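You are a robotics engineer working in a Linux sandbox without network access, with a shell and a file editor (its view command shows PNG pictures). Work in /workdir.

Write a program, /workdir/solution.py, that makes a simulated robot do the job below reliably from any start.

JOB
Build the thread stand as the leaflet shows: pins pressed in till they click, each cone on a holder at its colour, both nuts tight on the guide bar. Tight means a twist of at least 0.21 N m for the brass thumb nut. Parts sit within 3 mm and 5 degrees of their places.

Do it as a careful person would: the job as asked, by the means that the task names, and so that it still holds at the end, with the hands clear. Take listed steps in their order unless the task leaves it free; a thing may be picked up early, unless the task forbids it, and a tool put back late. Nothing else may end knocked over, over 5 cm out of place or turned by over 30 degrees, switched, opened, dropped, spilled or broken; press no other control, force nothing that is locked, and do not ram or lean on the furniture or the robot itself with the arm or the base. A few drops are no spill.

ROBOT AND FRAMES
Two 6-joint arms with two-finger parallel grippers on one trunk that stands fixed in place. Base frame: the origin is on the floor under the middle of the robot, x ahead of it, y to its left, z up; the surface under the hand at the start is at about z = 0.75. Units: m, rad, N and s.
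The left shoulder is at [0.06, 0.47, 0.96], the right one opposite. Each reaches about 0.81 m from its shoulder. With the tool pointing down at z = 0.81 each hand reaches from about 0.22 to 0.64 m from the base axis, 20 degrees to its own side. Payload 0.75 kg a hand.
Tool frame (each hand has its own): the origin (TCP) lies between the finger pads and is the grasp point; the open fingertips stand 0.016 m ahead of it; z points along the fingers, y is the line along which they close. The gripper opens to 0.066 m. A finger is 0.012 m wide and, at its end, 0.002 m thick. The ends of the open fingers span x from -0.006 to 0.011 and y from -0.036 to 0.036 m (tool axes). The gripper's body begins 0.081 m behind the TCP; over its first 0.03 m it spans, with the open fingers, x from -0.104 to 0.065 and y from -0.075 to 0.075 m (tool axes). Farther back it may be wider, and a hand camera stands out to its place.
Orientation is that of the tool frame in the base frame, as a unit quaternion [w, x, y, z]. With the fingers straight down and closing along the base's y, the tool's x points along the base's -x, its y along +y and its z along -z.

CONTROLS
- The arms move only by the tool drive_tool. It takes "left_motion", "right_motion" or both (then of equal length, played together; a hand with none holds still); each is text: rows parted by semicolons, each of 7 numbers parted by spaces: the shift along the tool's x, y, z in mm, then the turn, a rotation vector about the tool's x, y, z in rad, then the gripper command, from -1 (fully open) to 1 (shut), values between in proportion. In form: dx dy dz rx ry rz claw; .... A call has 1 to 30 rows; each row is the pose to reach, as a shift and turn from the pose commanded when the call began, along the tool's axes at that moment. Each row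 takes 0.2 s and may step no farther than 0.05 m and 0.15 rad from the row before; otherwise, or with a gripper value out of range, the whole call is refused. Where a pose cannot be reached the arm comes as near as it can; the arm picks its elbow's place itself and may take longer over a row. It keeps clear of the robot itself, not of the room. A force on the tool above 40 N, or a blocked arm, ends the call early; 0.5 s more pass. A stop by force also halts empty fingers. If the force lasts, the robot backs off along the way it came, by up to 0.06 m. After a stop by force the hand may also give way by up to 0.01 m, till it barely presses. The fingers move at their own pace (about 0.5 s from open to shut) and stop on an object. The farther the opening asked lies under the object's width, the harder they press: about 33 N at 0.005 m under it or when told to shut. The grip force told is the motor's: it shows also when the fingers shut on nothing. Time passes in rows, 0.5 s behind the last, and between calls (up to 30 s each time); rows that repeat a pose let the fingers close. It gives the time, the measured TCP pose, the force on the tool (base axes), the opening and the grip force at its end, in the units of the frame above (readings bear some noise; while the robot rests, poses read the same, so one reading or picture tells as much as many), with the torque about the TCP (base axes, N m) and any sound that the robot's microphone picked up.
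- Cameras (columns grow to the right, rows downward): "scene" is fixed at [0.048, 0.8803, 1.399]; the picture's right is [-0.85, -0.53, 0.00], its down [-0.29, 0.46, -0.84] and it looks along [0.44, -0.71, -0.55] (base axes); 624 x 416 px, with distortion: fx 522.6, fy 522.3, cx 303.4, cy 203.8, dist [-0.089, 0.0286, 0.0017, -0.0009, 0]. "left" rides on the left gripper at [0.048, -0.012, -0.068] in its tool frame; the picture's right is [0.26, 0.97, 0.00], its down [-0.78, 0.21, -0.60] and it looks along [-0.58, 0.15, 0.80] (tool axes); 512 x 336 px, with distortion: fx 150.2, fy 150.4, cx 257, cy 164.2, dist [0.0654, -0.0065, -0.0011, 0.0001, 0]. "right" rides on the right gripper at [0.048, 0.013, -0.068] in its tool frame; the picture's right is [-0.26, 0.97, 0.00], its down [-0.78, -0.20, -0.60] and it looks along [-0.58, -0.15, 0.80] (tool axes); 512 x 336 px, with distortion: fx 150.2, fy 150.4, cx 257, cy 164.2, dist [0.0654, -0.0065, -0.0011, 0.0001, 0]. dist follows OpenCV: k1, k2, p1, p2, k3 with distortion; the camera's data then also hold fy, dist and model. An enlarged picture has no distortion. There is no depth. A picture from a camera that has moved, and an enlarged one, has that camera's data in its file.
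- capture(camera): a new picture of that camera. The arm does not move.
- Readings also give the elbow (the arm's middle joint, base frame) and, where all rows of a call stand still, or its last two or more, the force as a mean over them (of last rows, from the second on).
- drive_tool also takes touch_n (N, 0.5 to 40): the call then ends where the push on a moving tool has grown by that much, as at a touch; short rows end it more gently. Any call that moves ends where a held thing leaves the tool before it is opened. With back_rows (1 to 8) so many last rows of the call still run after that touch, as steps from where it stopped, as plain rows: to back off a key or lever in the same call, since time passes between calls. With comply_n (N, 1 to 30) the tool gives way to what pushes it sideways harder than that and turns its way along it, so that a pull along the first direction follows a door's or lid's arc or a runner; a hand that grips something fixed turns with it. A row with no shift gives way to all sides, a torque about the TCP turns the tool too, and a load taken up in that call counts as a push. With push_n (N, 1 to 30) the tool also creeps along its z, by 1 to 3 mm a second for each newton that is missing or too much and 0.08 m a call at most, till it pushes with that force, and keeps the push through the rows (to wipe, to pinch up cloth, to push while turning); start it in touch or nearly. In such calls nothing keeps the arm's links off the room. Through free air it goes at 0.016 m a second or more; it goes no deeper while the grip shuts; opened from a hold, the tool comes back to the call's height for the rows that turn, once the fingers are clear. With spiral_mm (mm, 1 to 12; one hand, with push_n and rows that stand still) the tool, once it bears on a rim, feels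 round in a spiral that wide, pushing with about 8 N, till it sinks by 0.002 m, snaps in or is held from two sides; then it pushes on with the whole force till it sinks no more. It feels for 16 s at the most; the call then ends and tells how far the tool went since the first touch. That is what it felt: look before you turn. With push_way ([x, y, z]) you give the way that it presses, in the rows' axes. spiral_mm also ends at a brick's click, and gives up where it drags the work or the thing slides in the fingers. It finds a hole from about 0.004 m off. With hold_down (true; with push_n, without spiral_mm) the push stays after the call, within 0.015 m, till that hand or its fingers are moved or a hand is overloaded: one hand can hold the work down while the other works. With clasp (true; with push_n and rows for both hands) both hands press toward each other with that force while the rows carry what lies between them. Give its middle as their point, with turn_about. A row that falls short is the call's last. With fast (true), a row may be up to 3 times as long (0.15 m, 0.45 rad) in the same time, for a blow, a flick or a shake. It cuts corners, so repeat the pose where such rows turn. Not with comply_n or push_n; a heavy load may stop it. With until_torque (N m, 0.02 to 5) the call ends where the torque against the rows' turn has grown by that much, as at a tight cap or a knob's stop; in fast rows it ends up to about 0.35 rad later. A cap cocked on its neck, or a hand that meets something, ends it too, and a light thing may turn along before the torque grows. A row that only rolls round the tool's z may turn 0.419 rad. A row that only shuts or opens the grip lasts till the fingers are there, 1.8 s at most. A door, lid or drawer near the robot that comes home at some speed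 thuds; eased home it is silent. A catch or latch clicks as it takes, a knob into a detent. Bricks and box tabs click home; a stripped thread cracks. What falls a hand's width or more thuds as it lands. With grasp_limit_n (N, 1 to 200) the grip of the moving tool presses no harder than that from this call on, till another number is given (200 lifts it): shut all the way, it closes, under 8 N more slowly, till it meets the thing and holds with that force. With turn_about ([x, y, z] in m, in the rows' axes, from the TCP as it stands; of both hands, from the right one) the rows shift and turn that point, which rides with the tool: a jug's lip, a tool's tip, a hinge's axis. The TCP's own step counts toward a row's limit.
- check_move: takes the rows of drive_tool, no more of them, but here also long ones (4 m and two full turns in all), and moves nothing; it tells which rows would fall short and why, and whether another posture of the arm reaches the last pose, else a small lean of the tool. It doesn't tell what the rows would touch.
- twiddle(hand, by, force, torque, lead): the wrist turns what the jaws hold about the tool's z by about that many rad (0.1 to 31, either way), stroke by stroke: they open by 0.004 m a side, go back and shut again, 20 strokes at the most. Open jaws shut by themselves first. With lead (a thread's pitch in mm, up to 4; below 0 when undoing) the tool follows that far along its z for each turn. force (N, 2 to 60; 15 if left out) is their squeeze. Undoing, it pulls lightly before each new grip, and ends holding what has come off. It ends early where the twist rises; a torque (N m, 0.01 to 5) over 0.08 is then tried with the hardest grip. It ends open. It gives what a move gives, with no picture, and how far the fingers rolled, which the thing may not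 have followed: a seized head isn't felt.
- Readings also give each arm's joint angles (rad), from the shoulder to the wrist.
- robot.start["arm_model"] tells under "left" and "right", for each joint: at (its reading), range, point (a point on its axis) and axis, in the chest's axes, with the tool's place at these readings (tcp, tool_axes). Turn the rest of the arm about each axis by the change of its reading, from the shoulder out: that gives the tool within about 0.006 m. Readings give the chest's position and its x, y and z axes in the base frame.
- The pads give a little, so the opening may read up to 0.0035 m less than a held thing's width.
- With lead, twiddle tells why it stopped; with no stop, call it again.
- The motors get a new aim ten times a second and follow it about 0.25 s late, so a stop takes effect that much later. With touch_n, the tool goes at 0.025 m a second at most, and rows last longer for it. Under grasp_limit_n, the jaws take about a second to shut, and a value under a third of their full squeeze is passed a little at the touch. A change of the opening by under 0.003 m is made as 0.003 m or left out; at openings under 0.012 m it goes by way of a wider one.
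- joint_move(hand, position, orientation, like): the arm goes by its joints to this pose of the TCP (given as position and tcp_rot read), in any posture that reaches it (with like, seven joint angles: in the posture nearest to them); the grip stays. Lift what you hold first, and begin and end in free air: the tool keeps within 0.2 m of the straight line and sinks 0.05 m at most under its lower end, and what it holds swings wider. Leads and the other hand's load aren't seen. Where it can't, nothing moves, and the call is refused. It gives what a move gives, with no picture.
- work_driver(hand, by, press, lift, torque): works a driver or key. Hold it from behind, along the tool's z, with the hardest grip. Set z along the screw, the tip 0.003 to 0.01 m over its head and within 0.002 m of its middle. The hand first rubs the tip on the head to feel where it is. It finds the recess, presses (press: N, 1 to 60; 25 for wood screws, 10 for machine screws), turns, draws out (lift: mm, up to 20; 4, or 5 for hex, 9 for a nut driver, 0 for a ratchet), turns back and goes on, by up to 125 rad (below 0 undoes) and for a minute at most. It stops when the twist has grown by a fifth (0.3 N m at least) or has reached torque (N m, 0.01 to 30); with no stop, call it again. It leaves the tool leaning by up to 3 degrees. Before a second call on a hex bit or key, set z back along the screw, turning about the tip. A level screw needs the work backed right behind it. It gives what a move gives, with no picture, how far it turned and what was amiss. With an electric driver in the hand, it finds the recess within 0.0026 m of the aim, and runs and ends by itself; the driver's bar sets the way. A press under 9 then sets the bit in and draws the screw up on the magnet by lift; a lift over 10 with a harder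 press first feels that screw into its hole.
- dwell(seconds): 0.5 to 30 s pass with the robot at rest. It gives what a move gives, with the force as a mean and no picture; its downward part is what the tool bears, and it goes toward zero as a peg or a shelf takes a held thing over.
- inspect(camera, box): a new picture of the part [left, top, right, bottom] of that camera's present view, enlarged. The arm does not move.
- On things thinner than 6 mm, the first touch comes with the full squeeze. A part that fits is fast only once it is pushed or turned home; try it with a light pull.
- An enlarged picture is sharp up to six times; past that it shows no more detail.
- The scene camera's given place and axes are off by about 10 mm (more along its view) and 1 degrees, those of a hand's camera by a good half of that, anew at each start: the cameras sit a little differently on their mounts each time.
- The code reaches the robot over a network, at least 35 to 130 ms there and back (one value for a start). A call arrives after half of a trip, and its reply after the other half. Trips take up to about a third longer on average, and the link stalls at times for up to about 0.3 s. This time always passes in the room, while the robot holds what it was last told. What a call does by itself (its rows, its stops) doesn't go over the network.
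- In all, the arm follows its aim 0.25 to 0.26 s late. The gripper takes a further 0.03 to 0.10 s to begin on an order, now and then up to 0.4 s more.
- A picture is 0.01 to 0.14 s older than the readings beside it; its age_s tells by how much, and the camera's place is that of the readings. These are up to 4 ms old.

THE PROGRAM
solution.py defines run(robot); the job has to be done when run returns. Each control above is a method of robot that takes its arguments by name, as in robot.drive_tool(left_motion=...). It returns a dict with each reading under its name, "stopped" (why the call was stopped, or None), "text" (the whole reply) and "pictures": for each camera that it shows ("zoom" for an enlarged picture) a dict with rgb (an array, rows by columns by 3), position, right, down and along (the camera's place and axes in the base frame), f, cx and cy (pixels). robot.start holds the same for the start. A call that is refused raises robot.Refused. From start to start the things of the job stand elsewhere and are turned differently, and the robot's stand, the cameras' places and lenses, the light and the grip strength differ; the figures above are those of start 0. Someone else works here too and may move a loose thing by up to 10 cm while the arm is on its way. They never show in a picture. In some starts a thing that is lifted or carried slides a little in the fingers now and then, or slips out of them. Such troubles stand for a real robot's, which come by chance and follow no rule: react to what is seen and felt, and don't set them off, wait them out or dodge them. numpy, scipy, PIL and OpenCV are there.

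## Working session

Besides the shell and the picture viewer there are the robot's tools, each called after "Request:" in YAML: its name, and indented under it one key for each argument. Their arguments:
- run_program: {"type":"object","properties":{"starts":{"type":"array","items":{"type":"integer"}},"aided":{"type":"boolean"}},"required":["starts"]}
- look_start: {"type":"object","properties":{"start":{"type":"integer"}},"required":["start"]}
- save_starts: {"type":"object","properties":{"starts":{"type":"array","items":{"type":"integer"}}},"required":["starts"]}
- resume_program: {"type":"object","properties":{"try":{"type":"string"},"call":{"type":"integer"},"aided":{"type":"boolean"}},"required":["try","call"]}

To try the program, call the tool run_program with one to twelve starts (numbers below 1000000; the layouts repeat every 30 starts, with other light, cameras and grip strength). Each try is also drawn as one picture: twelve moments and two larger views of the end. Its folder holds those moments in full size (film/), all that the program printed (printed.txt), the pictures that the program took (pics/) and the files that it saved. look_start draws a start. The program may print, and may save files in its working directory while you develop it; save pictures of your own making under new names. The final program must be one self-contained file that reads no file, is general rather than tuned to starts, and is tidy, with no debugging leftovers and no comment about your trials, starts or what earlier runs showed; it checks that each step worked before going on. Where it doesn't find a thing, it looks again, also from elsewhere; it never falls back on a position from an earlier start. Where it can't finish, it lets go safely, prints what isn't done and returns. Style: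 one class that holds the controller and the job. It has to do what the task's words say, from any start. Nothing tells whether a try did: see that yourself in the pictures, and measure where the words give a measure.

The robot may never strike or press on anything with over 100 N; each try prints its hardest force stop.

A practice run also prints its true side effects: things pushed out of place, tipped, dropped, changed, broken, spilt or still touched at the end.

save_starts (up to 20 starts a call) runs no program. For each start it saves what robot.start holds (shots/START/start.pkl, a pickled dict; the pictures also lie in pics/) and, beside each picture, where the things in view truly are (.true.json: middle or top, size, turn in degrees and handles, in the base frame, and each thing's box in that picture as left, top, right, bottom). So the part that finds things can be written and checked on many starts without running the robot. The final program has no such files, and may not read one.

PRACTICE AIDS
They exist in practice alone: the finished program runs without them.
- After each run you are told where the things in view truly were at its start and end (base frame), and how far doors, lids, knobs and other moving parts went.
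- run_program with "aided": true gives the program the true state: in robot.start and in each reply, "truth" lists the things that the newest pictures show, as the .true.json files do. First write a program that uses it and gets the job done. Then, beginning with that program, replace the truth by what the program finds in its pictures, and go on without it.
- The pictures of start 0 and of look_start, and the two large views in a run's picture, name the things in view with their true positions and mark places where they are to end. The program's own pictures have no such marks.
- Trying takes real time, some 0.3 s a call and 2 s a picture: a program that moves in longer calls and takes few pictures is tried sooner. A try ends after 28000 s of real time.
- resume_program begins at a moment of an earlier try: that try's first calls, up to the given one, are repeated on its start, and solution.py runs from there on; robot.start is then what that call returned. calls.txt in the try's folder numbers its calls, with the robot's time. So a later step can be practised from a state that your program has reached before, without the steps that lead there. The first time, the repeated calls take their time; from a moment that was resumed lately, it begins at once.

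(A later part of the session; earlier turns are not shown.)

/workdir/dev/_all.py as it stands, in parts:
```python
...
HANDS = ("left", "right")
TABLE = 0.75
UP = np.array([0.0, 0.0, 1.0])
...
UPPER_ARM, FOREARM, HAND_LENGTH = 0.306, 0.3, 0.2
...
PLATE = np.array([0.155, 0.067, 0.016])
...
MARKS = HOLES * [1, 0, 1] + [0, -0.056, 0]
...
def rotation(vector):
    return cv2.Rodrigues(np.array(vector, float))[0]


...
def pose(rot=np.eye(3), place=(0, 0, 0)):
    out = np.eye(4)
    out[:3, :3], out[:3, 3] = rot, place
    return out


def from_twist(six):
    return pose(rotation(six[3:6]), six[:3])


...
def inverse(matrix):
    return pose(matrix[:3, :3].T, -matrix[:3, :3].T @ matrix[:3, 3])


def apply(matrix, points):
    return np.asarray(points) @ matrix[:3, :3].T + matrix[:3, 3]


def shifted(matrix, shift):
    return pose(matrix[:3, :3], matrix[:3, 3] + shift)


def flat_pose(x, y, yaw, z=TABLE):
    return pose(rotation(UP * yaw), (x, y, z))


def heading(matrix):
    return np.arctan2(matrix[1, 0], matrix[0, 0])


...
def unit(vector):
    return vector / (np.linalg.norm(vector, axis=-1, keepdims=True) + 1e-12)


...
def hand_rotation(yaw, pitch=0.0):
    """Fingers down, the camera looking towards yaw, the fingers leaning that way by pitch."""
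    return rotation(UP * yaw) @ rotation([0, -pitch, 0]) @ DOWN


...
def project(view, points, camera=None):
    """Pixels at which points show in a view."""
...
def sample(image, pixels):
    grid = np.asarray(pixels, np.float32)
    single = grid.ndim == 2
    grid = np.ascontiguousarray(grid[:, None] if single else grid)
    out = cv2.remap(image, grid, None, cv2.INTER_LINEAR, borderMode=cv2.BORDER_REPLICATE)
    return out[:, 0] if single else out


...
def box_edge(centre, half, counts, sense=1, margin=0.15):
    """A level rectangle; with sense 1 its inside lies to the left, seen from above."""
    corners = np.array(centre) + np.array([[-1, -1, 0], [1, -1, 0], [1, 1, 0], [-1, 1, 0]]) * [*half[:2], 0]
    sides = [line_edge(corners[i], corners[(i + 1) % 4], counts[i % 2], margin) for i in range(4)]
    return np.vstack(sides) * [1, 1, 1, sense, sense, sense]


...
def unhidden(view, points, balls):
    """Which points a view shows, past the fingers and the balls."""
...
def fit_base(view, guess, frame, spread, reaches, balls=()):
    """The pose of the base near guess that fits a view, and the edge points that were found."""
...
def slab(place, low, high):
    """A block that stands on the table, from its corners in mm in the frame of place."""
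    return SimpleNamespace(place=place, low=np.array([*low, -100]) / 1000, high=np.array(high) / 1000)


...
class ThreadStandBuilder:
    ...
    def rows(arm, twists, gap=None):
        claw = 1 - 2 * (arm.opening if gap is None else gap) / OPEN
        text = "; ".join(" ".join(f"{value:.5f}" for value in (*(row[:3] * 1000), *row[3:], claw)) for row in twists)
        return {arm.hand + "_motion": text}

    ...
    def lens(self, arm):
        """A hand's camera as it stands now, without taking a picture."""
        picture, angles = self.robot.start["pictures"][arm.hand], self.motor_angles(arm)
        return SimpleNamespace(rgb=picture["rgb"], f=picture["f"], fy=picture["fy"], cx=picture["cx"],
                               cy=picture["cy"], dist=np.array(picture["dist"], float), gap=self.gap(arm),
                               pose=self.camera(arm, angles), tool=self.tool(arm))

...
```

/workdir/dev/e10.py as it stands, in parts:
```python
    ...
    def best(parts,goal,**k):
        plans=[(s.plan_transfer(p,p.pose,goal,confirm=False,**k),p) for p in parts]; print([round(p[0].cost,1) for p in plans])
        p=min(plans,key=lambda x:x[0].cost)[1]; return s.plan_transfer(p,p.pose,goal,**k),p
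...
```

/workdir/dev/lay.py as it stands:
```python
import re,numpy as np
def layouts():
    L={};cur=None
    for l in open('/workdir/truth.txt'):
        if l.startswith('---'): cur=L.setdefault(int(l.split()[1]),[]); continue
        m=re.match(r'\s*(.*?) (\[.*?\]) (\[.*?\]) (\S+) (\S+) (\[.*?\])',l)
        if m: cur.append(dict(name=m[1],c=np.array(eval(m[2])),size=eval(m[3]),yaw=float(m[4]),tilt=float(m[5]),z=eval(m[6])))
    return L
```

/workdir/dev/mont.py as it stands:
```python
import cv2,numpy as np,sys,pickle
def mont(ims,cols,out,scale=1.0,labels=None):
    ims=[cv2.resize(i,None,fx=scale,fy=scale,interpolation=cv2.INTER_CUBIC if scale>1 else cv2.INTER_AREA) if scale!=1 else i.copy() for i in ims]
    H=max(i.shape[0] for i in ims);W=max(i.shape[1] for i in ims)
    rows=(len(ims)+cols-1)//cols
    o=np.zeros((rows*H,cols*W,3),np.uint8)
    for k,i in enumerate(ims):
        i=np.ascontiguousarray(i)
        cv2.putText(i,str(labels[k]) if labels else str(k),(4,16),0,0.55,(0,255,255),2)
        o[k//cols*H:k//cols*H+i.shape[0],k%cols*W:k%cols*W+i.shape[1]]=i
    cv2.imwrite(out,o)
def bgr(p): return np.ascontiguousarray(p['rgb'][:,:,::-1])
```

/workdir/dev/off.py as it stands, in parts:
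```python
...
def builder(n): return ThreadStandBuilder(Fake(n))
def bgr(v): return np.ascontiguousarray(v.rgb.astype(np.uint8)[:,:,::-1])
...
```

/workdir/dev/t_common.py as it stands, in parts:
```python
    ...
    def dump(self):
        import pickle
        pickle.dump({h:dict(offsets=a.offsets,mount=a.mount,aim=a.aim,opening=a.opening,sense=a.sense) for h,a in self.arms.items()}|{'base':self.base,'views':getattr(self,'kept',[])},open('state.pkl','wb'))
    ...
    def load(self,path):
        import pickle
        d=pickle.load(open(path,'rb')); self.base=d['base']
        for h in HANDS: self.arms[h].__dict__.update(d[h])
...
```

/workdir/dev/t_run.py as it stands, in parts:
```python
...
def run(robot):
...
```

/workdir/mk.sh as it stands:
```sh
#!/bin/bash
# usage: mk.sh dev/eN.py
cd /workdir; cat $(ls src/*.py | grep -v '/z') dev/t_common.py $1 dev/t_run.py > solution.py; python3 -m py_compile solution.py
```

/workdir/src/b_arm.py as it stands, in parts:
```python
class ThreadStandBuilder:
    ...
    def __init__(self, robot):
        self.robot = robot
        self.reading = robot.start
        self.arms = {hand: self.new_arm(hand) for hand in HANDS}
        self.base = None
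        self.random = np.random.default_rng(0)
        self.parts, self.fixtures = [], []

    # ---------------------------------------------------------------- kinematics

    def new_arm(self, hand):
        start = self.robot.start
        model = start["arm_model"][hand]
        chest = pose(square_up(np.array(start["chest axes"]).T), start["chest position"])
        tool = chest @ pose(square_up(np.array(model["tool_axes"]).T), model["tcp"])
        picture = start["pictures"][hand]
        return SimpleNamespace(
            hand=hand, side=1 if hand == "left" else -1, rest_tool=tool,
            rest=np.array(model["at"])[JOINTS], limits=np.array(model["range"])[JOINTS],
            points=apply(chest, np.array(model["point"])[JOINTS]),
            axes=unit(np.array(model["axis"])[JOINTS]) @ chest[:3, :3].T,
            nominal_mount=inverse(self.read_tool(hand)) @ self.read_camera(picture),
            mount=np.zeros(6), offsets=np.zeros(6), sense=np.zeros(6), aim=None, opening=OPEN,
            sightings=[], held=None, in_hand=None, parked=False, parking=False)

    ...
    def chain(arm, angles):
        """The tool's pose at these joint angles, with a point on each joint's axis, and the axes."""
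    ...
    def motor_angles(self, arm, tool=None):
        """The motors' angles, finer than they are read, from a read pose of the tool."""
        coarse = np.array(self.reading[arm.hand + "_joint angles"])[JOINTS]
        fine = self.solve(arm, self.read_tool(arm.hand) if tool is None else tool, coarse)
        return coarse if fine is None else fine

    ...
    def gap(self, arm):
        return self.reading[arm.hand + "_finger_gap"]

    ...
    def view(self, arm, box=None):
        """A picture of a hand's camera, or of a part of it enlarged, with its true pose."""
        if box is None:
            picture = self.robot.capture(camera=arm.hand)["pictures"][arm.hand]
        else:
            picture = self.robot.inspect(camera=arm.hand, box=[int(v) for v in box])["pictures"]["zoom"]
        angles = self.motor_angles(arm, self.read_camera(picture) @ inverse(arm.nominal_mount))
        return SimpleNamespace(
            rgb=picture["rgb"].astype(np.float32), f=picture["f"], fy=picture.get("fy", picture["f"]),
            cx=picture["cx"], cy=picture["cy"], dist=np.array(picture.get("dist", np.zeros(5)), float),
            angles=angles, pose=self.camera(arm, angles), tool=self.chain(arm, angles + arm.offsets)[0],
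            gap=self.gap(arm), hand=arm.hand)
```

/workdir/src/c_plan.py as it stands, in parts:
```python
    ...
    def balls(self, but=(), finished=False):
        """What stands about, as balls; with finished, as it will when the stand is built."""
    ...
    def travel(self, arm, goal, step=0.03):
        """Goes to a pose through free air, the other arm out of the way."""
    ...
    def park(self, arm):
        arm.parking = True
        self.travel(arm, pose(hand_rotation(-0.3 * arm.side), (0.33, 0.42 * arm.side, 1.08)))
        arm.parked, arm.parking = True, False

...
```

View /workdir/v/a.png

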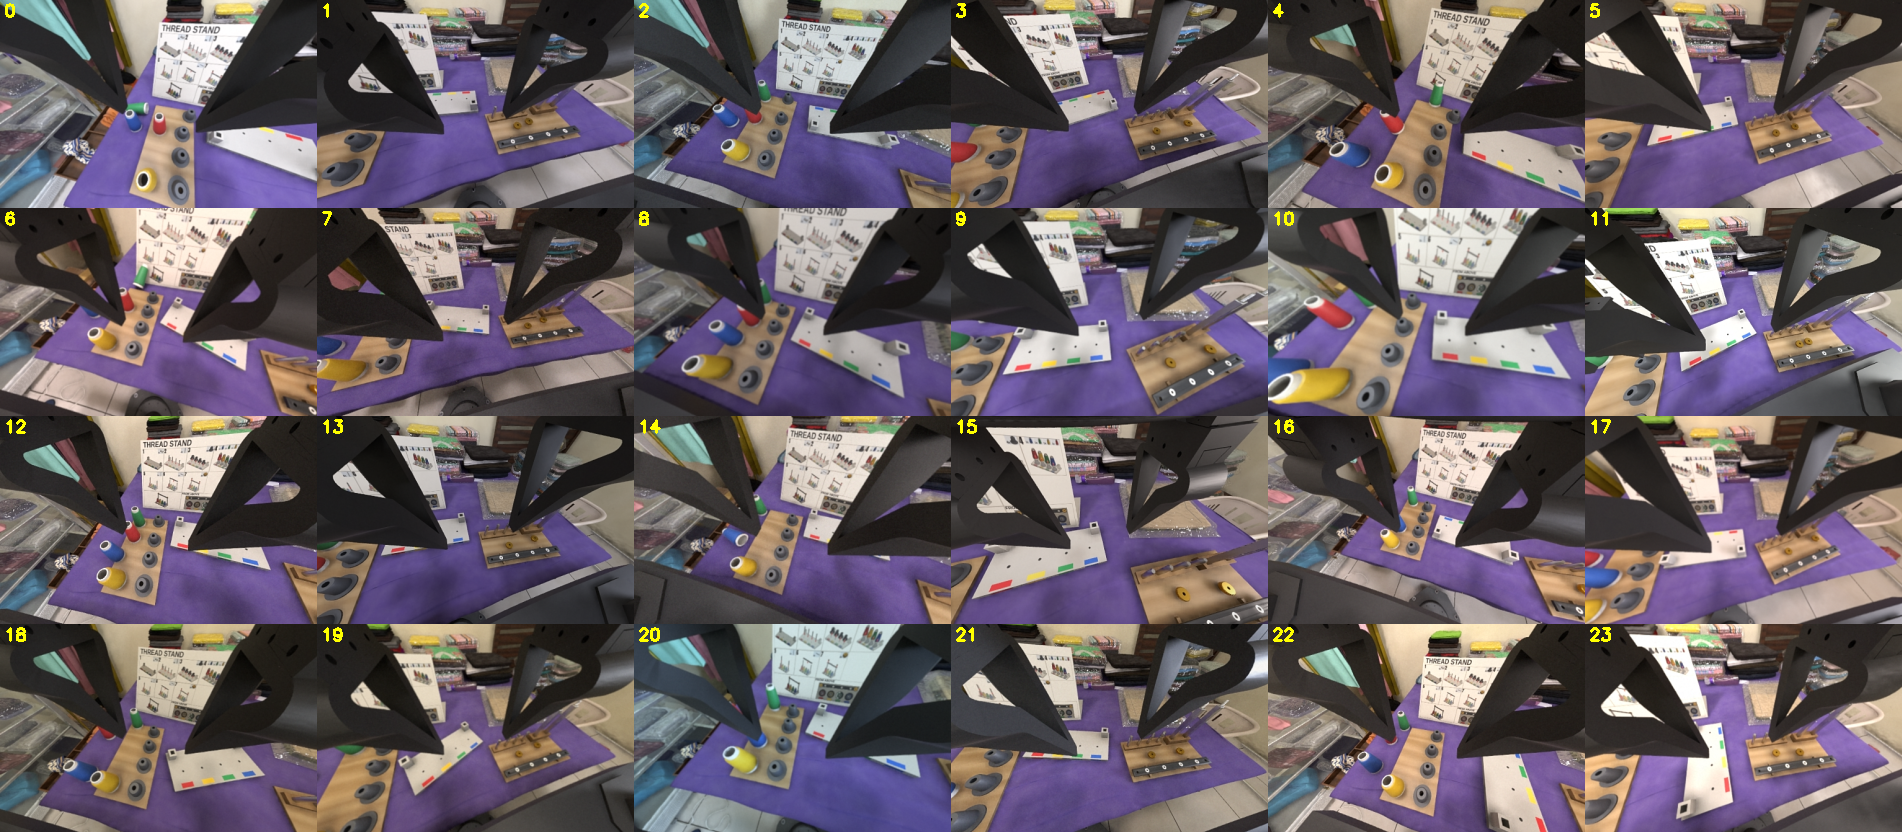

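```bash
cd /workdir && cat > dev/g2.py <<'E'
from off import *
from lay import *
L=layouts(); rows={}
def startview(s,h):
    a=s.arms[h]; v=s.lens(a); v.rgb=v.rgb.astype(np.float32); return v
for n in range(30):
    s=builder(n); T=L[n]
    b=[t for t in T if 'base' in t['name']][0]; B=flat_pose(*b['c'][:2],np.radians(b['yaw']))
    for h in HANDS:
        v=startview(s,h); best=None
        for a,c in product((-.05,0,.05),repeat=2):
            g=v.pose@from_twist([0,0,0,a,c,0])@inverse(v.pose)@B
            f=fit_base(v,g,v.pose,(.004,.004,.004,.05,.05,.05),(10,6,4,2,2))
            if best is None or f.count>best.count: best=f
        if best.count<90: continue
        v.pose=B@inverse(best.pose)@v.pose; v.tool=B@inverse(best.pose)@v.tool
        def col(P):
            P=np.reshape(P,(-1,3)); ok=unhidden(v,P,())
            return np.median(sample(v.rgb,project(v,P[ok])),0) if ok.any() else np.full(3,np.nan)
        W=col(apply(B,[(x,y,.016) for x in np.linspace(-.1,.1,9) for y in (-.035,.01,.04)]))
        C={'m'+k:col(apply(B,m)) for k,m in zip('rygb',MARKS)}
        C['cloth']=col(apply(B,box_edge((0,0,0),(.19,.1),(9,5))[:,:3]))
        for t in T:
            if np.linalg.norm(t['c']-v.pose[:3,3])>0.42: continue
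            if 'thread cone' in t['name']: C['c'+t['name'][0]]=col(t['c']-UP*0.01)
            if 'holder' in t['name']: C['holder']=col(t['c']-UP*0.01); C['wood']=col(t['c']+[[0,.05,-.021],[.04,.04,-.021],[-.04,.04,-.021]])
            if 'pin' in t['name']: C['pin']=col(t['c']+UP*0.01)
            if 'bar' in t['name']: C['bar']=col(t['c']+UP*0.004); C['brass']=col(apply(flat_pose(*t['c'][:2],np.radians(t['yaw']),.772),[(-.045+.007,.053,0),(.015-.007,.053,0)]))
        rows.setdefault('white',[]).append(W)
        for k,c in C.items(): rows.setdefault(k,[]).append(np.log((c+6)/(W+6)))
for k,r in rows.items():
    r=np.array(r); r=r[~np.isnan(r[:,0])]
    if k=='white': print(k,len(r),r.min(0),r.max(0),np.percentile(np.log(r[:,0]/r[:,2]),[0,10,50,90,100]).round(2)); continue
    f=np.c_[r[:,0]-r[:,1],r[:,2]-r[:,1],r.max(1)]
    print(k,len(r),np.round(200*np.exp(np.median(r,0))),np.median(f,0).round(2),(np.percentile(f,85,0)-np.percentile(f,15,0)).round(2)/2)
E
python3 dev/g2.py
```

```text
white 56 [160.33789 147.49414 137.5918 ] [254.96924 254.96875 253.09766] [-0.09  0.    0.08  0.15  0.19]
mr 43 [205.  73.  78.] [1.07 0.06 0.03] [0.09  0.015 0.08 ]
my 41 [227. 210.  91.] [ 0.09 -0.83  0.12] [0.085 0.27  0.065]
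mg 42 [ 77. 168. 108.] [-0.83 -0.46 -0.17] [0.08  0.04  0.045]
mb 48 [ 71. 113. 208.] [-0.47  0.63  0.04] [0.065 0.045 0.065]
cloth 56 [102.  86. 149.] [ 0.17  0.56 -0.3 ] [0.01  0.025 0.045]
holder 26 [84. 87. 95.] [-0.03  0.08 -0.74] [0.01  0.015 0.195]
wood 26 [164. 140. 113.] [ 0.16 -0.24 -0.2 ] [0.025 0.055 0.09 ]
cr 10 [166.  60.  63.] [ 1.05  0.06 -0.18] [0.06  0.015 0.13 ]
cy 24 [192. 159.  56.] [ 0.16 -1.08 -0.04] [0.04  0.235 0.13 ]
cb 11 [ 60.  90. 158.] [-0.4   0.6  -0.24] [0.035 0.045 0.1  ]
bar 10 [70. 71. 75.] [-0.03  0.04 -0.98] [0.02  0.015 0.165]
brass 11 [143. 110.  68.] [ 0.21 -0.5  -0.34] [0.035 0.185 0.075]
pin 21 [96. 82. 77.] [ 0.17 -0.04 -0.71] [0.025 0.12  0.09 ]
cg 3 [ 61. 132.  83.] [-0.78 -0.45 -0.41] [0.02  0.01  0.105]
```

```bash
cd /workdir && cat > src/a4_maps.py <<'E'


# -------------------------------------------------------------------- colours, and the table from above

# Log ratios of red and of blue to green, against white.
TINTS = {"red": (1.05, 0.06), "yellow": (0.12, -0.95), "green": (-0.8, -0.45), "blue": (-0.44, 0.6),
         "cloth": (0.17, 0.56), "wood": (0.16, -0.27), "grey": (-0.02, 0.03)}
THREADS = ("red", "yellow", "green", "blue")

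CELL = 0.004
GRID = np.stack(np.meshgrid(np.arange(0.1, 0.8, CELL), np.arange(-0.76, 0.76, CELL), indexing="ij"), -1)

# What flat things look like from above: colour, weight, middle and half sizes of a patch in mm.
BASE_PATCHES = [("white", 4.5, 0, 0, 155, 67), ("white", -4, 0, 0, 171, 83)]
BASE_PATCHES += [(colour, 0.5, *mark[:2] * 1000, 20, 7) for colour, mark in zip(THREADS, MARKS)]
BOARD_PATCHES = [("wood", 5.2, -1, 57, 154, 80), ("wood", -5, -1, 57, 170, 96), ("grey", 0.5, 0, 0, 150, 12)]


def tint(rgb):
    level = np.log(rgb + 6)
    return level[..., [0, 2]] - level[..., [1]]


def colour_mask(view, name):
    """The pixels of a view that have one of the TINTS, or are white."""
    if not hasattr(view, "colours"):
        smooth = cv2.GaussianBlur(view.rgb, (0, 0), 0.8)
        apart = cdist((tint(smooth) - tint(view.white)).reshape(-1, 2), list(TINTS.values()))
        names = np.array([*TINTS, "white"])
        nearest = apart.argmin(1).reshape(smooth.shape[:2])
        nearest[(names[nearest] == "grey") & (smooth.mean(2) > 0.68 * view.white.mean())] = len(TINTS)
        view.colours = {name: (nearest == k).astype(np.float32) for k, name in enumerate(names)}
    return view.colours[name]


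def colour_at(views, name, points):
    """For each view and point: how far the point shows a colour, nan where it is not seen."""
    flat, shares = points.reshape(-1, 3), []
    for view in views:
        seen, share = unhidden(view, flat, ()), np.full(len(flat), np.nan)
        share[seen] = ndimage.map_coordinates(colour_mask(view, name), project(view, flat[seen])[:, ::-1].T, order=1)
        shares.append(share.reshape(points.shape[:-1]))
    return np.array(shares)


def seen_mean(shares, axis=0, unseen=0.0):
    count = np.isfinite(shares).sum(axis)
    return np.where(count > 0, np.nansum(shares, axis) / np.maximum(count, 1), unseen)


def level_grid(z):
    return np.dstack([GRID, np.full(GRID.shape[:2], z)])


def match_flat(views, patches, z, yaws):
    """Where a flat thing at the level z matches the views best: the score, and its pose on the table."""
    maps = {name: seen_mean(colour_at(views, name, level_grid(z))).astype(np.float32)
            for name in {patch[0] for patch in patches}}
    half = max(int((np.hypot(abs(x) + dx, abs(y) + dy)) / 1000 / CELL) for _, _, x, y, dx, dy in patches) + 1
    window = (np.indices((2 * half + 1,) * 2).transpose(1, 2, 0) - half) * CELL * 1000
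    best = -np.inf, None
    for yaw in yaws:
        local, kernels = window @ rotation(UP * yaw)[:2, :2], dict.fromkeys(maps, 0)
        for name, weight, *box in patches:
            cover = np.clip((box[2:] - np.abs(local - box[:2])) / (CELL * 1000) + 0.5, 0, 1).prod(2)
            kernels[name] = kernels[name] + weight * cover / cover.sum()
        score = sum(cv2.filter2D(maps[name], -1, kernels[name].astype(np.float32), borderType=cv2.BORDER_CONSTANT)
                    for name in maps)
        if score.max() > best[0]:
            best = score.max(), flat_pose(*GRID.reshape(-1, 2)[score.argmax()], yaw)
    return best
E
python3 - <<'E'
p='/workdir/src/b_arm.py'; t=open(p).read()
t=t.replace("sightings=[], held=None,","white=np.full(3, np.percentile(picture[\"rgb\"].min(2), 97)), held=None,")
t=t.replace("gap=self.gap(arm), hand=arm.hand)","gap=self.gap(arm), arm=arm, white=arm.white)")
t=t.replace("        self.parts, self.fixtures = [], []\n","        self.parts, self.fixtures = [], []\n        self.sightings, self.stations = [], []\n")
open(p,'w').write(t)
p='/workdir/src/c_plan.py'; t=open(p).read()
t=t.replace("pose(hand_rotation(-0.3 * arm.side), (0.33, 0.42 * arm.side, 1.08))","pose(hand_rotation(-0.1 * arm.side, 0.3), (0.37, 0.42 * arm.side, 1.08))")
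open(p,'w').write(t)
E
cat > src/d0_survey.py <<'E'

    # ---------------------------------------------------------------- finding the base, and calibrating on it

    def sight_base(self, view):
        """Looks for the base in a view, and fits the arms' errors to all the views that showed it."""
        yaws = np.radians(np.arange(0, 360, 6))
        if self.base is not None:
            yaws = heading(self.base) + np.radians(np.arange(-9, 10, 3))
        score, guess = match_flat([view], BASE_PATCHES, TABLE + PLATE[2], yaws)
        fit = fit_base(view, guess, guess, (0.006, 0.006, 0.012, 0.05, 0.05, 0.05), (8, 6, 4, 3, 2, 2), self.balls(["base"]))
        print("  sight", view.arm.hand, round(score, 2), fit.count, round(fit.share, 2), np.round(guess[:2, 3], 3), round(np.degrees(heading(guess))))
        if score < 1.4 or fit.count < 80 or fit.share < 0.65:
            return False
        if self.base is None or np.linalg.norm((guess - self.stations[-1])[:2, 3]) > 0.06:
            self.stations.append(guess)
        self.sightings.append((view, fit, len(self.stations) - 1))
        view.arm.white = np.median(sample(view.rgb, project(view, apply(fit.pose, box_edge(
            (0, 0.005, PLATE[2]), (0.1, 0.035), (9, 3))[:, :3]))), 0)
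        self.calibrate()
        return True

    def calibrate(self):
        """Fits the joints' offsets, the cameras' mounts and the places where the base has stood."""
        arms = list(self.arms.values())
        spread = np.tile([0.02, 0.02, 0.02, 0.05, 0.05, 0.05, 0.005, 0.005, 0.005, 0.008, 0.008, 0.008], 2)

        def misses(x):
            errors, stations = dict(zip(HANDS, x[:24].reshape(2, 2, 6))), x[24:].reshape(-1, 3)
            found = [x[:24] / spread]
            for view, fit, station in self.sightings:
                camera = self.camera(view.arm, view.angles, *errors[view.arm.hand])
                pixels = project(view, apply(flat_pose(*stations[station]), fit.points), camera)
                found.append(0.3 * ((pixels - fit.pixels) * fit.normals).sum(1))
            return np.concatenate(found)

        start = [np.r_[arm.offsets, arm.mount] for arm in arms] + [[*at[:2, 3], heading(at)] for at in self.stations]
        fit = least_squares(misses, np.concatenate(start), x_scale=0.001, loss="soft_l1", f_scale=2, max_nfev=12)
        for arm, errors in zip(arms, fit.x[:24].reshape(2, 2, 6)):
            arm.offsets, arm.mount = errors
        self.stations = [flat_pose(*row) for row in fit.x[24:].reshape(-1, 3)]
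        self.base = self.stations[-1]
        print("  calib", round(fit.fun[24:].std() / 0.3, 2), np.round(self.base[:2, 3], 4), round(np.degrees(heading(self.base)), 1))

    def outlook(self, arm, spot, turn, pitch, z):
        """A pose at the height z from which a spot shows clear of the fingers, as near as the arm reaches."""
        towards = spot - arm.points[1]
        rot = hand_rotation(np.arctan2(towards[1], towards[0]) + turn, pitch)
        sight, eye = rot @ [-0.15, 0, 1], rot @ arm.nominal_mount[:3, 3]
        tool = pose(rot, spot + sight * (z + eye[2] - spot[2]) / sight[2] - eye)
        wrist = apply(tool, (0, 0, -HAND_LENGTH)) - arm.points[1]
        reach = np.linalg.norm(wrist[:2])
        tool = shifted(tool, unit(wrist * [1, 1, 0]) * (np.clip(reach, 0.2, np.sqrt(0.56 ** 2 - wrist[2] ** 2)) - reach))
        return shifted(tool, (max(0.26 - tool[0, 3], 0), 0, 0))

    def look_round(self):
        """Looks over the table with each camera from several sides, and calibrates on the base."""
        views, self.fixtures = [], [slab(pose(), (0, -800), (900, 800, 965))]
        for arm in self.arms.values():
            arm.parked = True
        for arm in self.arms.values():
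            self.park(arm)
        for arm in self.arms.values():
            views.append(self.view(arm))
            middle = np.array([0.45, 0.0, TABLE])
            for turn, pitch, z in ((0.6, 0.3, 1.06), (-0.7, 0.5, 1.01), (-0.2, 0.1, 1.01), (1.3, 0.25, 1.01), (0.2, 0.65, 1.03)):
                spot = middle if self.base is None else self.base[:3, 3]
                self.travel(arm, self.outlook(arm, spot, turn * arm.side, pitch, z))
                views.append(self.view(arm))
                self.sight_base(views[-1])
            for spot, turn in (((0.33, 0.28), 0.3), ((0.5, 0.36), -0.5)):
                self.travel(arm, self.outlook(arm, np.array([spot[0], spot[1] * arm.side, TABLE]), turn * arm.side, 0.15, 1.03))
                views.append(self.view(arm))
        self.fixtures = []
        return views
E
cat > dev/e20.py <<'E'
VERBOSE=()
def main(s,R,Lf):
    import pickle
    views=s.look_round()
    for a in s.arms.values(): print(a.hand,np.round(np.degrees(a.offsets),2),np.round(a.mount[:3]*1000,1),np.round(np.degrees(a.mount[3:]),2),a.white)
    for v in views:
        v.pose=s.camera(v.arm,v.angles); v.tool=s.chain(v.arm,v.angles+v.arm.offsets)[0]; v.white=v.arm.white; v.rgb=v.rgb.astype(np.uint8)
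        for k in ('colours','fingers'): v.__dict__.pop(k,None)
    pickle.dump(dict(views=views,sightings=s.sightings,stations=s.stations,arms=s.arms),open('survey.pkl','wb'))
E
cat > dev/g3.py <<'E'
from off import *
from lay import *
import time
L=layouts()
for n in range(0,30,3):
    s=builder(n); T=L[n]; b=[t for t in T if 'base' in t['name']][0]; print(n,b['c'][:2],b['yaw'])
    for h in HANDS:
        a=s.arms[h]; v=s.lens(a); v.rgb=v.rgb.astype(np.float32); v.arm=a; v.white=a.white; v.angles=s.motor_angles(a)
        t=time.time(); s.sight_base(v); print('      ',a.white.round(),round(time.time()-t,1))
E
python3 dev/g3.py
```

```text
0 [0.552 0.068] 83.0
  sight left 1.39 77 0.47 [0.552 0.036] 90
       [244. 244. 244.] 1.3
  sight right 1.11 190 0.95 [0.52  0.056] 84
       [197. 197. 197.] 1.3
3 [ 0.485 -0.057] -107.0
  sight left 1.34 188 0.86 [ 0.5   -0.024] -108
       [225. 225. 225.] 1.3
  sight right 1.76 212 0.98 [ 0.484 -0.072] -108
  calib 0.22 [ 0.4893 -0.0724] -110.4
       [203. 187. 177.] 1.3
6 [ 0.489 -0.006] -95.0
  sight left 1.64 196 0.94 [ 0.496 -0.024] -90
  calib 0.21 [0.4965 0.0113] -90.5
       [43. 39. 39.] 1.3
  sight right 1.03 144 0.94 [0.468 0.024] -94
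       [187. 187. 187.] 0.2
9 [ 0.433 -0.018] -67.0
  sight left 2.28 247 0.98 [ 0.432 -0.016] -66
  calib 0.17 [ 0.4379 -0.0081] -65.0
       [204. 191. 170.] 1.3
  sight right 2.15 286 0.91 [ 0.42  -0.004] -65
  calib 0.25 [ 0.4325 -0.0122] -64.7
       [217. 202. 180.] 0.3
12 [ 0.509 -0.058] -76.0
  sight left 0.79 106 0.88 [ 0.54  -0.044] -66
       [195. 195. 195.] 1.3
  sight right 1.5 185 0.98 [ 0.516 -0.02 ] -78
  calib 0.21 [ 0.5086 -0.051 ] -75.5
       [188. 177. 172.] 1.4
15 [0.363 0.137] -74.0
  sight left 2.16 322 0.98 [0.356 0.168] -78
  calib 0.13 [0.3735 0.1293] -75.0
       [176. 173. 170.] 1.4
  sight right 2.03 200 0.97 [0.368 0.144] -78
  calib 0.16 [0.3701 0.1294] -76.1
       [197. 189. 180.] 0.4
18 [ 0.391 -0.046] -89.0
  sight left 2.31 274 0.95 [ 0.38  -0.064] -90
  calib 0.15 [ 0.3806 -0.054 ] -91.7
       [177. 166. 158.] 1.3
  sight right 2.5 266 0.98 [ 0.396 -0.036] -95
  calib 0.19 [ 0.3895 -0.0523] -92.4
       [184. 176. 169.] 0.4
21 [ 0.472 -0.069] -66.0
  sight left 1.83 234 0.98 [ 0.46  -0.076] -72
  calib 0.23 [ 0.459 -0.078] -70.1
       [159. 156. 147.] 1.3
  sight right 1.81 226 0.95 [ 0.48  -0.068] -67
  calib 0.27 [ 0.4645 -0.074 ] -68.5
       [200. 195. 183.] 0.3
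24 [ 0.492 -0.077] -88.0
  sight left 1.42 167 0.87 [ 0.492 -0.072] -90
  calib 0.27 [ 0.4921 -0.0868] -88.8
       [87. 84. 83.] 1.3
  sight right 1.92 254 0.95 [ 0.484 -0.064] -86
  calib 0.27 [ 0.4985 -0.0798] -87.1
       [253. 254. 252.] 0.3
27 [ 0.455 -0.075] -83.0
  sight left 1.28 200 0.95 [ 0.488 -0.056] -84
       [253. 253. 253.] 1.3
  sight right 1.87 252 0.85 [ 0.436 -0.064] -84
  calib 0.27 [ 0.4548 -0.0744] -82.6
       [212. 213. 212.] 1.3
```

```bash
cd /workdir && python3 - <<'E'
p='/workdir/src/d0_survey.py'; t=open(p).read()
t=t.replace("""        view.arm.white = np.median(sample(view.rgb, project(view, apply(fit.pose, box_edge(
            (0, 0.005, PLATE[2]), (0.1, 0.035), (9, 3))[:, :3]))), 0)
""","""        plate = apply(fit.pose, box_edge((0, 0.005, PLATE[2]), (0.1, 0.035), (9, 3))[:, :3])
        plate = plate[unhidden(view, plate, self.balls())]
        if len(plate) > 12:
            view.arm.white = np.percentile(sample(view.rgb, project(view, plate)), 70, axis=0)
""").replace("score < 1.4","score < 1.1")
open(p,'w').write(t)
E
./mk.sh dev/e20.py
```

```text
(no output)
```

Request:
run_program:
  starts: [0,3,11,14]

```text
start 0: the program ran to its end; ended at 63 s after 33 calls; force stops 0; side effects: none; picture: runs/035_start0/film.png
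truly, at the start (base frame, m): thread stand base middle [0.552, 0.068, 0.778], turned 83.0 degrees; cone holder middle [0.352, 0.316, 0.779], turned -89.0 degrees; red thread cone middle [0.511, 0.408, 0.811], turned -89.0 degrees; cone holder middle [0.432, 0.317, 0.779], turned -89.0 degrees; yellow thread cone middle [0.351, 0.406, 0.811], turned -89.0 degrees; cone holder middle [0.512, 0.318, 0.779], turned -89.0 degrees; green thread cone middle [0.581, 0.538, 0.772], turned 10.0 degrees; cone holder middle [0.598, 0.295, 0.779], turned 15.0 degrees; blue thread cone middle [0.504, 0.512, 0.803], turned -177.0 degrees; square mast middle [0.417, -0.32, 0.861], turned -91.0 degrees; square mast middle [0.417, -0.384, 0.861], turned -91.0 degrees; thread guide bar middle [0.312, -0.255, 0.772], turned -91.0 degrees; spool pin middle [0.419, -0.124, 0.8], turned -91.0 degrees; spool pin middle [0.419, -0.169, 0.8], turned -91.0 degrees; spool pin middle [0.418, -0.214, 0.8], turned -91.0 degrees; spool pin middle [0.418, -0.259, 0.8], turned -91.0 degrees
truly, at the end (base frame, m): thread stand base middle [0.552, 0.068, 0.778], turned 83.0 degrees; cone holder middle [0.352, 0.316, 0.779], turned -89.0 degrees; red thread cone middle [0.511, 0.408, 0.811], turned -89.0 degrees; cone holder middle [0.432, 0.317, 0.779], turned -89.0 degrees; yellow thread cone middle [0.351, 0.406, 0.811], turned -89.0 degrees; cone holder middle [0.512, 0.318, 0.779], turned -89.0 degrees; green thread cone middle [0.581, 0.538, 0.772], turned 10.0 degrees; cone holder middle [0.598, 0.295, 0.779], turned 15.0 degrees; blue thread cone middle [0.504, 0.512, 0.803], turned -177.0 degrees; square mast middle [0.417, -0.32, 0.861], turned -91.0 degrees; square mast middle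 [0.417, -0.384, 0.861], turned -91.0 degrees; thread guide bar middle [0.312, -0.255, 0.772], turned -91.0 degrees; spool pin middle [0.419, -0.124, 0.8], turned -91.0 degrees; spool pin middle [0.419, -0.169, 0.8], turned -91.0 degrees; spool pin middle [0.418, -0.214, 0.8], turned -91.0 degrees; spool pin middle [0.418, -0.259, 0.8], turned -91.0 degrees
  sight left 2.02 312 0.95 [0.54 0.06] 84
  calib 0.27 [0.5473 0.0684] 83.8
  sight left 2.53 264 0.99 [0.552 0.08 ] 84
  calib 0.27 [0.5475 0.0759] 84.1
  sight left 2.4 267 1.0 [0.548 0.076] 84
  calib 0.27 [0.5476 0.075 ] 83.4
  sight left 2.32 229 0.98 [0.548 0.072] 83
  calib 0.25 [0.5519 0.0725] 83.4
  sight left 2.06 309 0.94 [0.552 0.076] 83
  calib 0.25 [0.5532 0.0725] 83.6
  sight right 1.76 294 0.96 [0.532 0.064] 81
  calib 0.26 [0.5528 0.0716] 83.6
  sight right 2.47 324 0.99 [0.548 0.076] 84
  calib 0.27 [0.553  0.0716] 83.6
  sight right 2.34 323 0.98 [0.552 0.072] 84
  calib 0.27 [0.5528 0.0713] 83.6
  sight right 2.07 229 0.98 [0.552 0.068] 84
  calib 0.27 [0.5521 0.0702] 83.6
  sight right 2.33 315 0.96 [0.552 0.068] 84
  calib 0.26 [0.5524 0.0706] 83.6
left [ 0.17  0.06  0.13 -1.07  0.23 -0.17] [-3.5  2.1  7.3] [-0.1  -0.38  0.  ] [217.12675 215.13867 218.7208 ]
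right [ 1.57  0.34 -0.22 -3.23 -1.51 -0.53] [ 0.8  0.3 -5.8] [ 0.58  0.37 -0.01] [212.40742 207.70927 209.36874]
wall 57.108487129211426 cpu 6.088959149 sim 63.2

start 3: the program ran to its end; ended at 62 s after 33 calls; force stops 0; side effects: none; picture: runs/035_start3/film.png
truly, at the start (base frame, m): thread stand base middle [0.485, -0.057, 0.778], turned -107.0 degrees; cone holder middle [0.34, 0.175, 0.779], turned -90.0 degrees; red thread cone middle [0.5, 0.265, 0.811], turned -90.0 degrees; cone holder middle [0.42, 0.175, 0.779], turned -90.0 degrees; yellow thread cone middle [0.34, 0.265, 0.811], turned -90.0 degrees; cone holder middle [0.5, 0.175, 0.779], turned -90.0 degrees; green thread cone middle [0.673, 0.26, 0.802], turned -47.0 degrees; cone holder middle [0.58, 0.175, 0.779], turned -90.0 degrees; blue thread cone middle [0.442, 0.386, 0.803], turned -34.0 degrees; square mast middle [0.436, -0.48, 0.861], turned -90.0 degrees; square mast middle [0.436, -0.544, 0.861], turned -90.0 degrees; thread guide bar middle [0.329, -0.416, 0.772], turned -90.0 degrees; spool pin middle [0.435, -0.284, 0.8], turned -90.0 degrees; spool pin middle [0.435, -0.329, 0.8], turned -90.0 degrees; spool pin middle [0.435, -0.374, 0.8], turned -90.0 degrees; spool pin middle [0.435, -0.419, 0.8], turned -90.0 degrees
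truly, at the end (base frame, m): thread stand base middle [0.485, -0.057, 0.778], turned -107.0 degrees; cone holder middle [0.34, 0.175, 0.779], turned -90.0 degrees; red thread cone middle [0.5, 0.265, 0.811], turned -90.0 degrees; cone holder middle [0.42, 0.175, 0.779], turned -90.0 degrees; yellow thread cone middle [0.34, 0.265, 0.811], turned -90.0 degrees; cone holder middle [0.5, 0.175, 0.779], turned -90.0 degrees; green thread cone middle [0.673, 0.26, 0.802], turned -47.0 degrees; cone holder middle [0.58, 0.175, 0.779], turned -90.0 degrees; blue thread cone middle [0.442, 0.386, 0.803], turned -34.0 degrees; square mast middle [0.436, -0.48, 0.861], turned -90.0 degrees; square mast middle [0.436, -0.544, 0.861], turned -90.0 degrees; thread guide bar middle [0.329, -0.416, 0.772], turned -90.0 degrees; spool pin middle [0.435, -0.284, 0.8], turned -90.0 degrees; spool pin middle [0.435, -0.329, 0.8], turned -90.0 degrees; spool pin middle [0.435, -0.374, 0.8], turned -90.0 degrees; spool pin middle [0.435, -0.419, 0.8], turned -90.0 degrees
  sight left 2.24 301 0.93 [ 0.512 -0.032] -108
  calib 0.27 [ 0.4838 -0.0618] -105.7
  sight left 2.29 295 0.95 [ 0.484 -0.064] -106
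  calib 0.27 [ 0.4733 -0.0785] -107.3
  sight left 2.07 255 0.93 [ 0.476 -0.076] -107
  calib 0.26 [ 0.4736 -0.0768] -107.9
  sight left 1.88 171 0.98 [ 0.472 -0.076] -108
  calib 0.25 [ 0.4715 -0.0746] -108.0
  sight left 2.5 313 0.95 [ 0.472 -0.076] -108
  calib 0.26 [ 0.4702 -0.0738] -108.2
  sight right 2.59 274 0.99 [ 0.488 -0.06 ] -111
  calib 0.26 [ 0.4771 -0.0683] -107.6
  sight right 2.4 290 0.94 [ 0.472 -0.056] -108
  calib 0.25 [ 0.4854 -0.0616] -106.6
  sight right 2.19 286 0.98 [ 0.484 -0.064] -107
  calib 0.24 [ 0.4858 -0.0613] -106.6
  sight right 2.27 285 0.97 [ 0.488 -0.06 ] -107
  calib 0.24 [ 0.4868 -0.0604] -106.5
  sight right 2.61 316 0.96 [ 0.488 -0.06 ] -107
  calib 0.24 [ 0.4875 -0.0596] -106.5
left [-1.85 -0.38  0.26  5.57 -0.79 -1.64] [-0.6 -3.9 -8. ] [ 0.32 -0.29  0.04] [252.00098 229.08594 215.39297]
right [-0.38 -0.27  0.46  0.   -0.59 -4.02] [-0.1  0.4 -2. ] [-0.06  0.02 -0.08] [196.97481 182.50195 174.95312]
wall 56.538501024246216 cpu 6.203053645 sim 61.7

start 11: the program ran to its end; ended at 62 s after 33 calls; force stops 0; side effects: none; picture: runs/035_start11/film.png
truly, at the start (base frame, m): thread stand base middle [0.406, 0.093, 0.778], turned -3.0 degrees; cone holder middle [0.273, 0.36, 0.779], turned -88.0 degrees; red thread cone middle [0.449, 0.573, 0.803], turned -23.0 degrees; cone holder middle [0.353, 0.362, 0.779], turned -88.0 degrees; yellow thread cone middle [0.27, 0.45, 0.811], turned -88.0 degrees; cone holder middle [0.433, 0.365, 0.779], turned -88.0 degrees; green thread cone middle [0.545, 0.544, 0.803], turned 161.0 degrees; cone holder middle [0.516, 0.359, 0.779], turned -169.0 degrees; blue thread cone middle [0.317, 0.57, 0.803], turned 14.0 degrees; square mast middle [0.38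, -0.281, 0.861], turned -97.0 degrees; square mast middle [0.372, -0.344, 0.861], turned -97.0 degrees; thread guide bar middle [0.283, -0.204, 0.772], turned -97.0 degrees; spool pin middle [0.404, -0.086, 0.8], turned -97.0 degrees; spool pin middle [0.399, -0.131, 0.8], turned -97.0 degrees; spool pin middle [0.393, -0.176, 0.8], turned -97.0 degrees; spool pin middle [0.387, -0.22, 0.8], turned -97.0 degrees
truly, at the end (base frame, m): thread stand base middle [0.406, 0.093, 0.778], turned -3.0 degrees; cone holder middle [0.273, 0.36, 0.779], turned -88.0 degrees; red thread cone middle [0.449, 0.573, 0.803], turned -23.0 degrees; cone holder middle [0.353, 0.362, 0.779], turned -88.0 degrees; yellow thread cone middle [0.27, 0.45, 0.811], turned -88.0 degrees; cone holder middle [0.433, 0.365, 0.779], turned -88.0 degrees; green thread cone middle [0.545, 0.544, 0.803], turned 161.0 degrees; cone holder middle [0.516, 0.359, 0.779], turned -169.0 degrees; blue thread cone middle [0.317, 0.57, 0.803], turned 14.0 degrees; square mast middle [0.38, -0.281, 0.861], turned -97.0 degrees; square mast middle [0.372, -0.344, 0.861], turned -97.0 degrees; thread guide bar middle [0.283, -0.204, 0.772], turned -97.0 degrees; spool pin middle [0.404, -0.086, 0.8], turned -97.0 degrees; spool pin middle [0.399, -0.131, 0.8], turned -97.0 degrees; spool pin middle [0.393, -0.176, 0.8], turned -97.0 degrees; spool pin middle [0.387, -0.22, 0.8], turned -97.0 degrees
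  sight left 1.68 203 0.98 [0.384 0.104] -6
  calib 0.16 [0.414  0.1006] -4.2
  sight left 2.16 316 0.96 [0.42  0.096] -4
  calib 0.19 [0.4141 0.1047] -3.2
  sight left 2.52 260 1.0 [0.412 0.104] -3
  calib 0.2 [0.4201 0.1035] -2.7
  sight left 2.2 280 0.97 [0.42  0.104] -3
  calib 0.2 [0.4202 0.1024] -2.6
  sight left 2.35 253 0.94 [0.42 0.1 ] -3
  calib 0.21 [0.4202 0.1027] -2.4
  sight right 2.28 290 0.98 [0.404 0.108] 1
  calib 0.22 [0.4161 0.0988] -3.0
  sight right 2.48 321 0.98 [0.416 0.1  ] -3
  calib 0.22 [0.4124 0.0952] -3.7
  sight right 2.05 254 0.96 [0.412 0.096] -4
  calib 0.22 [0.4112 0.094 ] -3.9
  sight right 1.83 150 0.95 [0.412 0.092] -4
  calib 0.22 [0.4094 0.0923] -4.0
  sight right 2.36 306 0.94 [0.412 0.092] -4
  calib 0.22 [0.409  0.0919] -4.1
left [ 1.72  0.41 -0.9  -3.2  -1.14  1.35] [-2.6 -0.7 -0.9] [-0.14 -0.31 -0.03] [236.28809 219.79521 203.33945]
right [-0.61 -0.18  0.27 -0.29  0.73  2.97] [ 1.2 -1.  -5.3] [-0.01  0.28  0.07] [253.01953 239.13858 223.88126]
wall 57.509121894836426 cpu 6.014227228 sim 62.0

start 14: the program ran to its end; ended at 68 s after 33 calls; force stops 0; side effects: none; picture: runs/035_start14/film.png
truly, at the start (base frame, m): thread stand base middle [0.449, -0.09, 0.778], turned -1.0 degrees; cone holder middle [0.34, 0.175, 0.779], turned -90.0 degrees; red thread cone middle [0.53, 0.299, 0.811], turned 1.0 degrees; cone holder middle [0.42, 0.175, 0.779], turned -90.0 degrees; yellow thread cone middle [0.446, 0.361, 0.803], turned -59.0 degrees; cone holder middle [0.5, 0.175, 0.779], turned -90.0 degrees; green thread cone middle [0.614, 0.333, 0.807], turned 8.0 degrees; cone holder middle [0.627, 0.171, 0.778], turned 177.0 degrees; blue thread cone middle [0.42, 0.265, 0.811], turned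 -90.0 degrees; square mast middle [0.403, -0.472, 0.861], turned -91.0 degrees; square mast middle [0.403, -0.536, 0.861], turned -91.0 degrees; thread guide bar middle [0.298, -0.407, 0.772], turned -91.0 degrees; spool pin middle [0.406, -0.276, 0.8], turned -91.0 degrees; spool pin middle [0.405, -0.321, 0.8], turned -91.0 degrees; spool pin middle [0.405, -0.366, 0.8], turned -91.0 degrees; spool pin middle [0.404, -0.411, 0.8], turned -91.0 degrees
truly, at the end (base frame, m): thread stand base middle [0.449, -0.09, 0.778], turned -1.0 degrees; cone holder middle [0.34, 0.175, 0.779], turned -90.0 degrees; red thread cone middle [0.53, 0.299, 0.811], turned 1.0 degrees; cone holder middle [0.42, 0.175, 0.779], turned -90.0 degrees; yellow thread cone middle [0.446, 0.361, 0.803], turned -59.0 degrees; cone holder middle [0.5, 0.175, 0.779], turned -90.0 degrees; green thread cone middle [0.614, 0.333, 0.807], turned 8.0 degrees; cone holder middle [0.627, 0.171, 0.778], turned 177.0 degrees; blue thread cone middle [0.42, 0.265, 0.811], turned -90.0 degrees; square mast middle [0.403, -0.472, 0.861], turned -91.0 degrees; square mast middle [0.403, -0.536, 0.861], turned -91.0 degrees; spool pin middle [0.406, -0.276, 0.8], turned -91.0 degrees; spool pin middle [0.405, -0.321, 0.8], turned -91.0 degrees; spool pin middle [0.405, -0.366, 0.8], turned -91.0 degrees; spool pin middle [0.404, -0.411, 0.8], turned -91.0 degrees; mast board middle [0.354, -0.407, 0.768], turned -91.0 degrees
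  sight left 1.08 28 0.09 [0.476 0.304] -144
  sight left 1.05 0 0.0 [ 0.732 -0.608] 90
  sight left 1.04 0 0.0 [ 0.732 -0.608] 90
  sight left 1.06 39 0.13 [0.736 0.452] 90
  sight left 1.14 17 0.06 [0.72  0.424] -156
  sight right 2.22 252 0.95 [ 0.456 -0.076] 6
  calib 0.28 [ 0.4513 -0.0746] 3.7
  sight right 2.53 301 0.93 [ 0.448 -0.084] 4
  calib 0.27 [ 0.4445 -0.0873] -0.8
  sight right 2.21 272 0.94 [ 0.444 -0.088] -1
  calib 0.25 [ 0.4444 -0.087 ] -1.1
  sight right 2.55 220 0.99 [ 0.444 -0.088] -1
  calib 0.26 [ 0.4446 -0.0885] -0.9
  sight right 2.42 260 0.81 [ 0.444 -0.088] -1
  calib 0.29 [ 0.4442 -0.0888] -0.8
left [0. 0. 0. 0. 0. 0.] [0. 0. 0.] [0. 0. 0.] [255. 255. 255.]
right [ 0.   -0.18  0.25  0.02  1.02  4.52] [ 2.  -3.2 -3.1] [ 0.01 -0.27  0.09] [197.56563 196.30566 198.65341]
wall 65.97427225112915 cpu 10.128165746 sim 68.2
```

```bash
cd /workdir && cat >> dev/off.py <<'E'
def load_survey(run):
    n=int(run.split('start')[-1]); s=builder(n%30); d=pickle.load(open(run+'/survey.pkl','rb'))
    s.arms=d['arms']; s.stations=d['stations']; s.sightings=d['sightings']; s.base=s.stations[-1]
    for v in d['views']: v.rgb=v.rgb.astype(np.float32)
    return s,d['views']
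def mosaic(views,z=TABLE):
    P=level_grid(z).reshape(-1,3); A=[]
    for v in views:
        ok=unhidden(v,P,()); c=np.full((len(P),3),np.nan); u=project(v,P[ok])
        c[ok]=np.stack([ndimage.map_coordinates(v.rgb[...,k],u[:,::-1].T,order=1) for k in range(3)],1)*205/v.white; A.append(c)
    import warnings; warnings.simplefilter('ignore')
    return np.ascontiguousarray(np.nan_to_num(np.nanmedian(A,0)).clip(0,255).reshape(*GRID.shape[:2],3).astype(np.uint8)[::-1,::-1,::-1])
def gpx(p,k=1): return (int((GRID.shape[1]-1-(p[1]-GRID[0,0,1])/CELL+.5)*k),int((GRID.shape[0]-1-(p[0]-GRID[0,0,0])/CELL+.5)*k))
E
cat > dev/g4.py <<'E'
from off import *
s,V=load_survey('runs/035_start14')
ims=[np.ascontiguousarray(bgr(v)[::-1,::-1]) for v in V]
for n in (0,3,11,14):
    s,V=load_survey(f'runs/035_start{n}'); ims.append(cv2.resize(mosaic(V),(512,236)))
mont(ims,4,'/workdir/v/a.png',0.9)
E
python3 dev/g4.py
```

```text
(no output)
```

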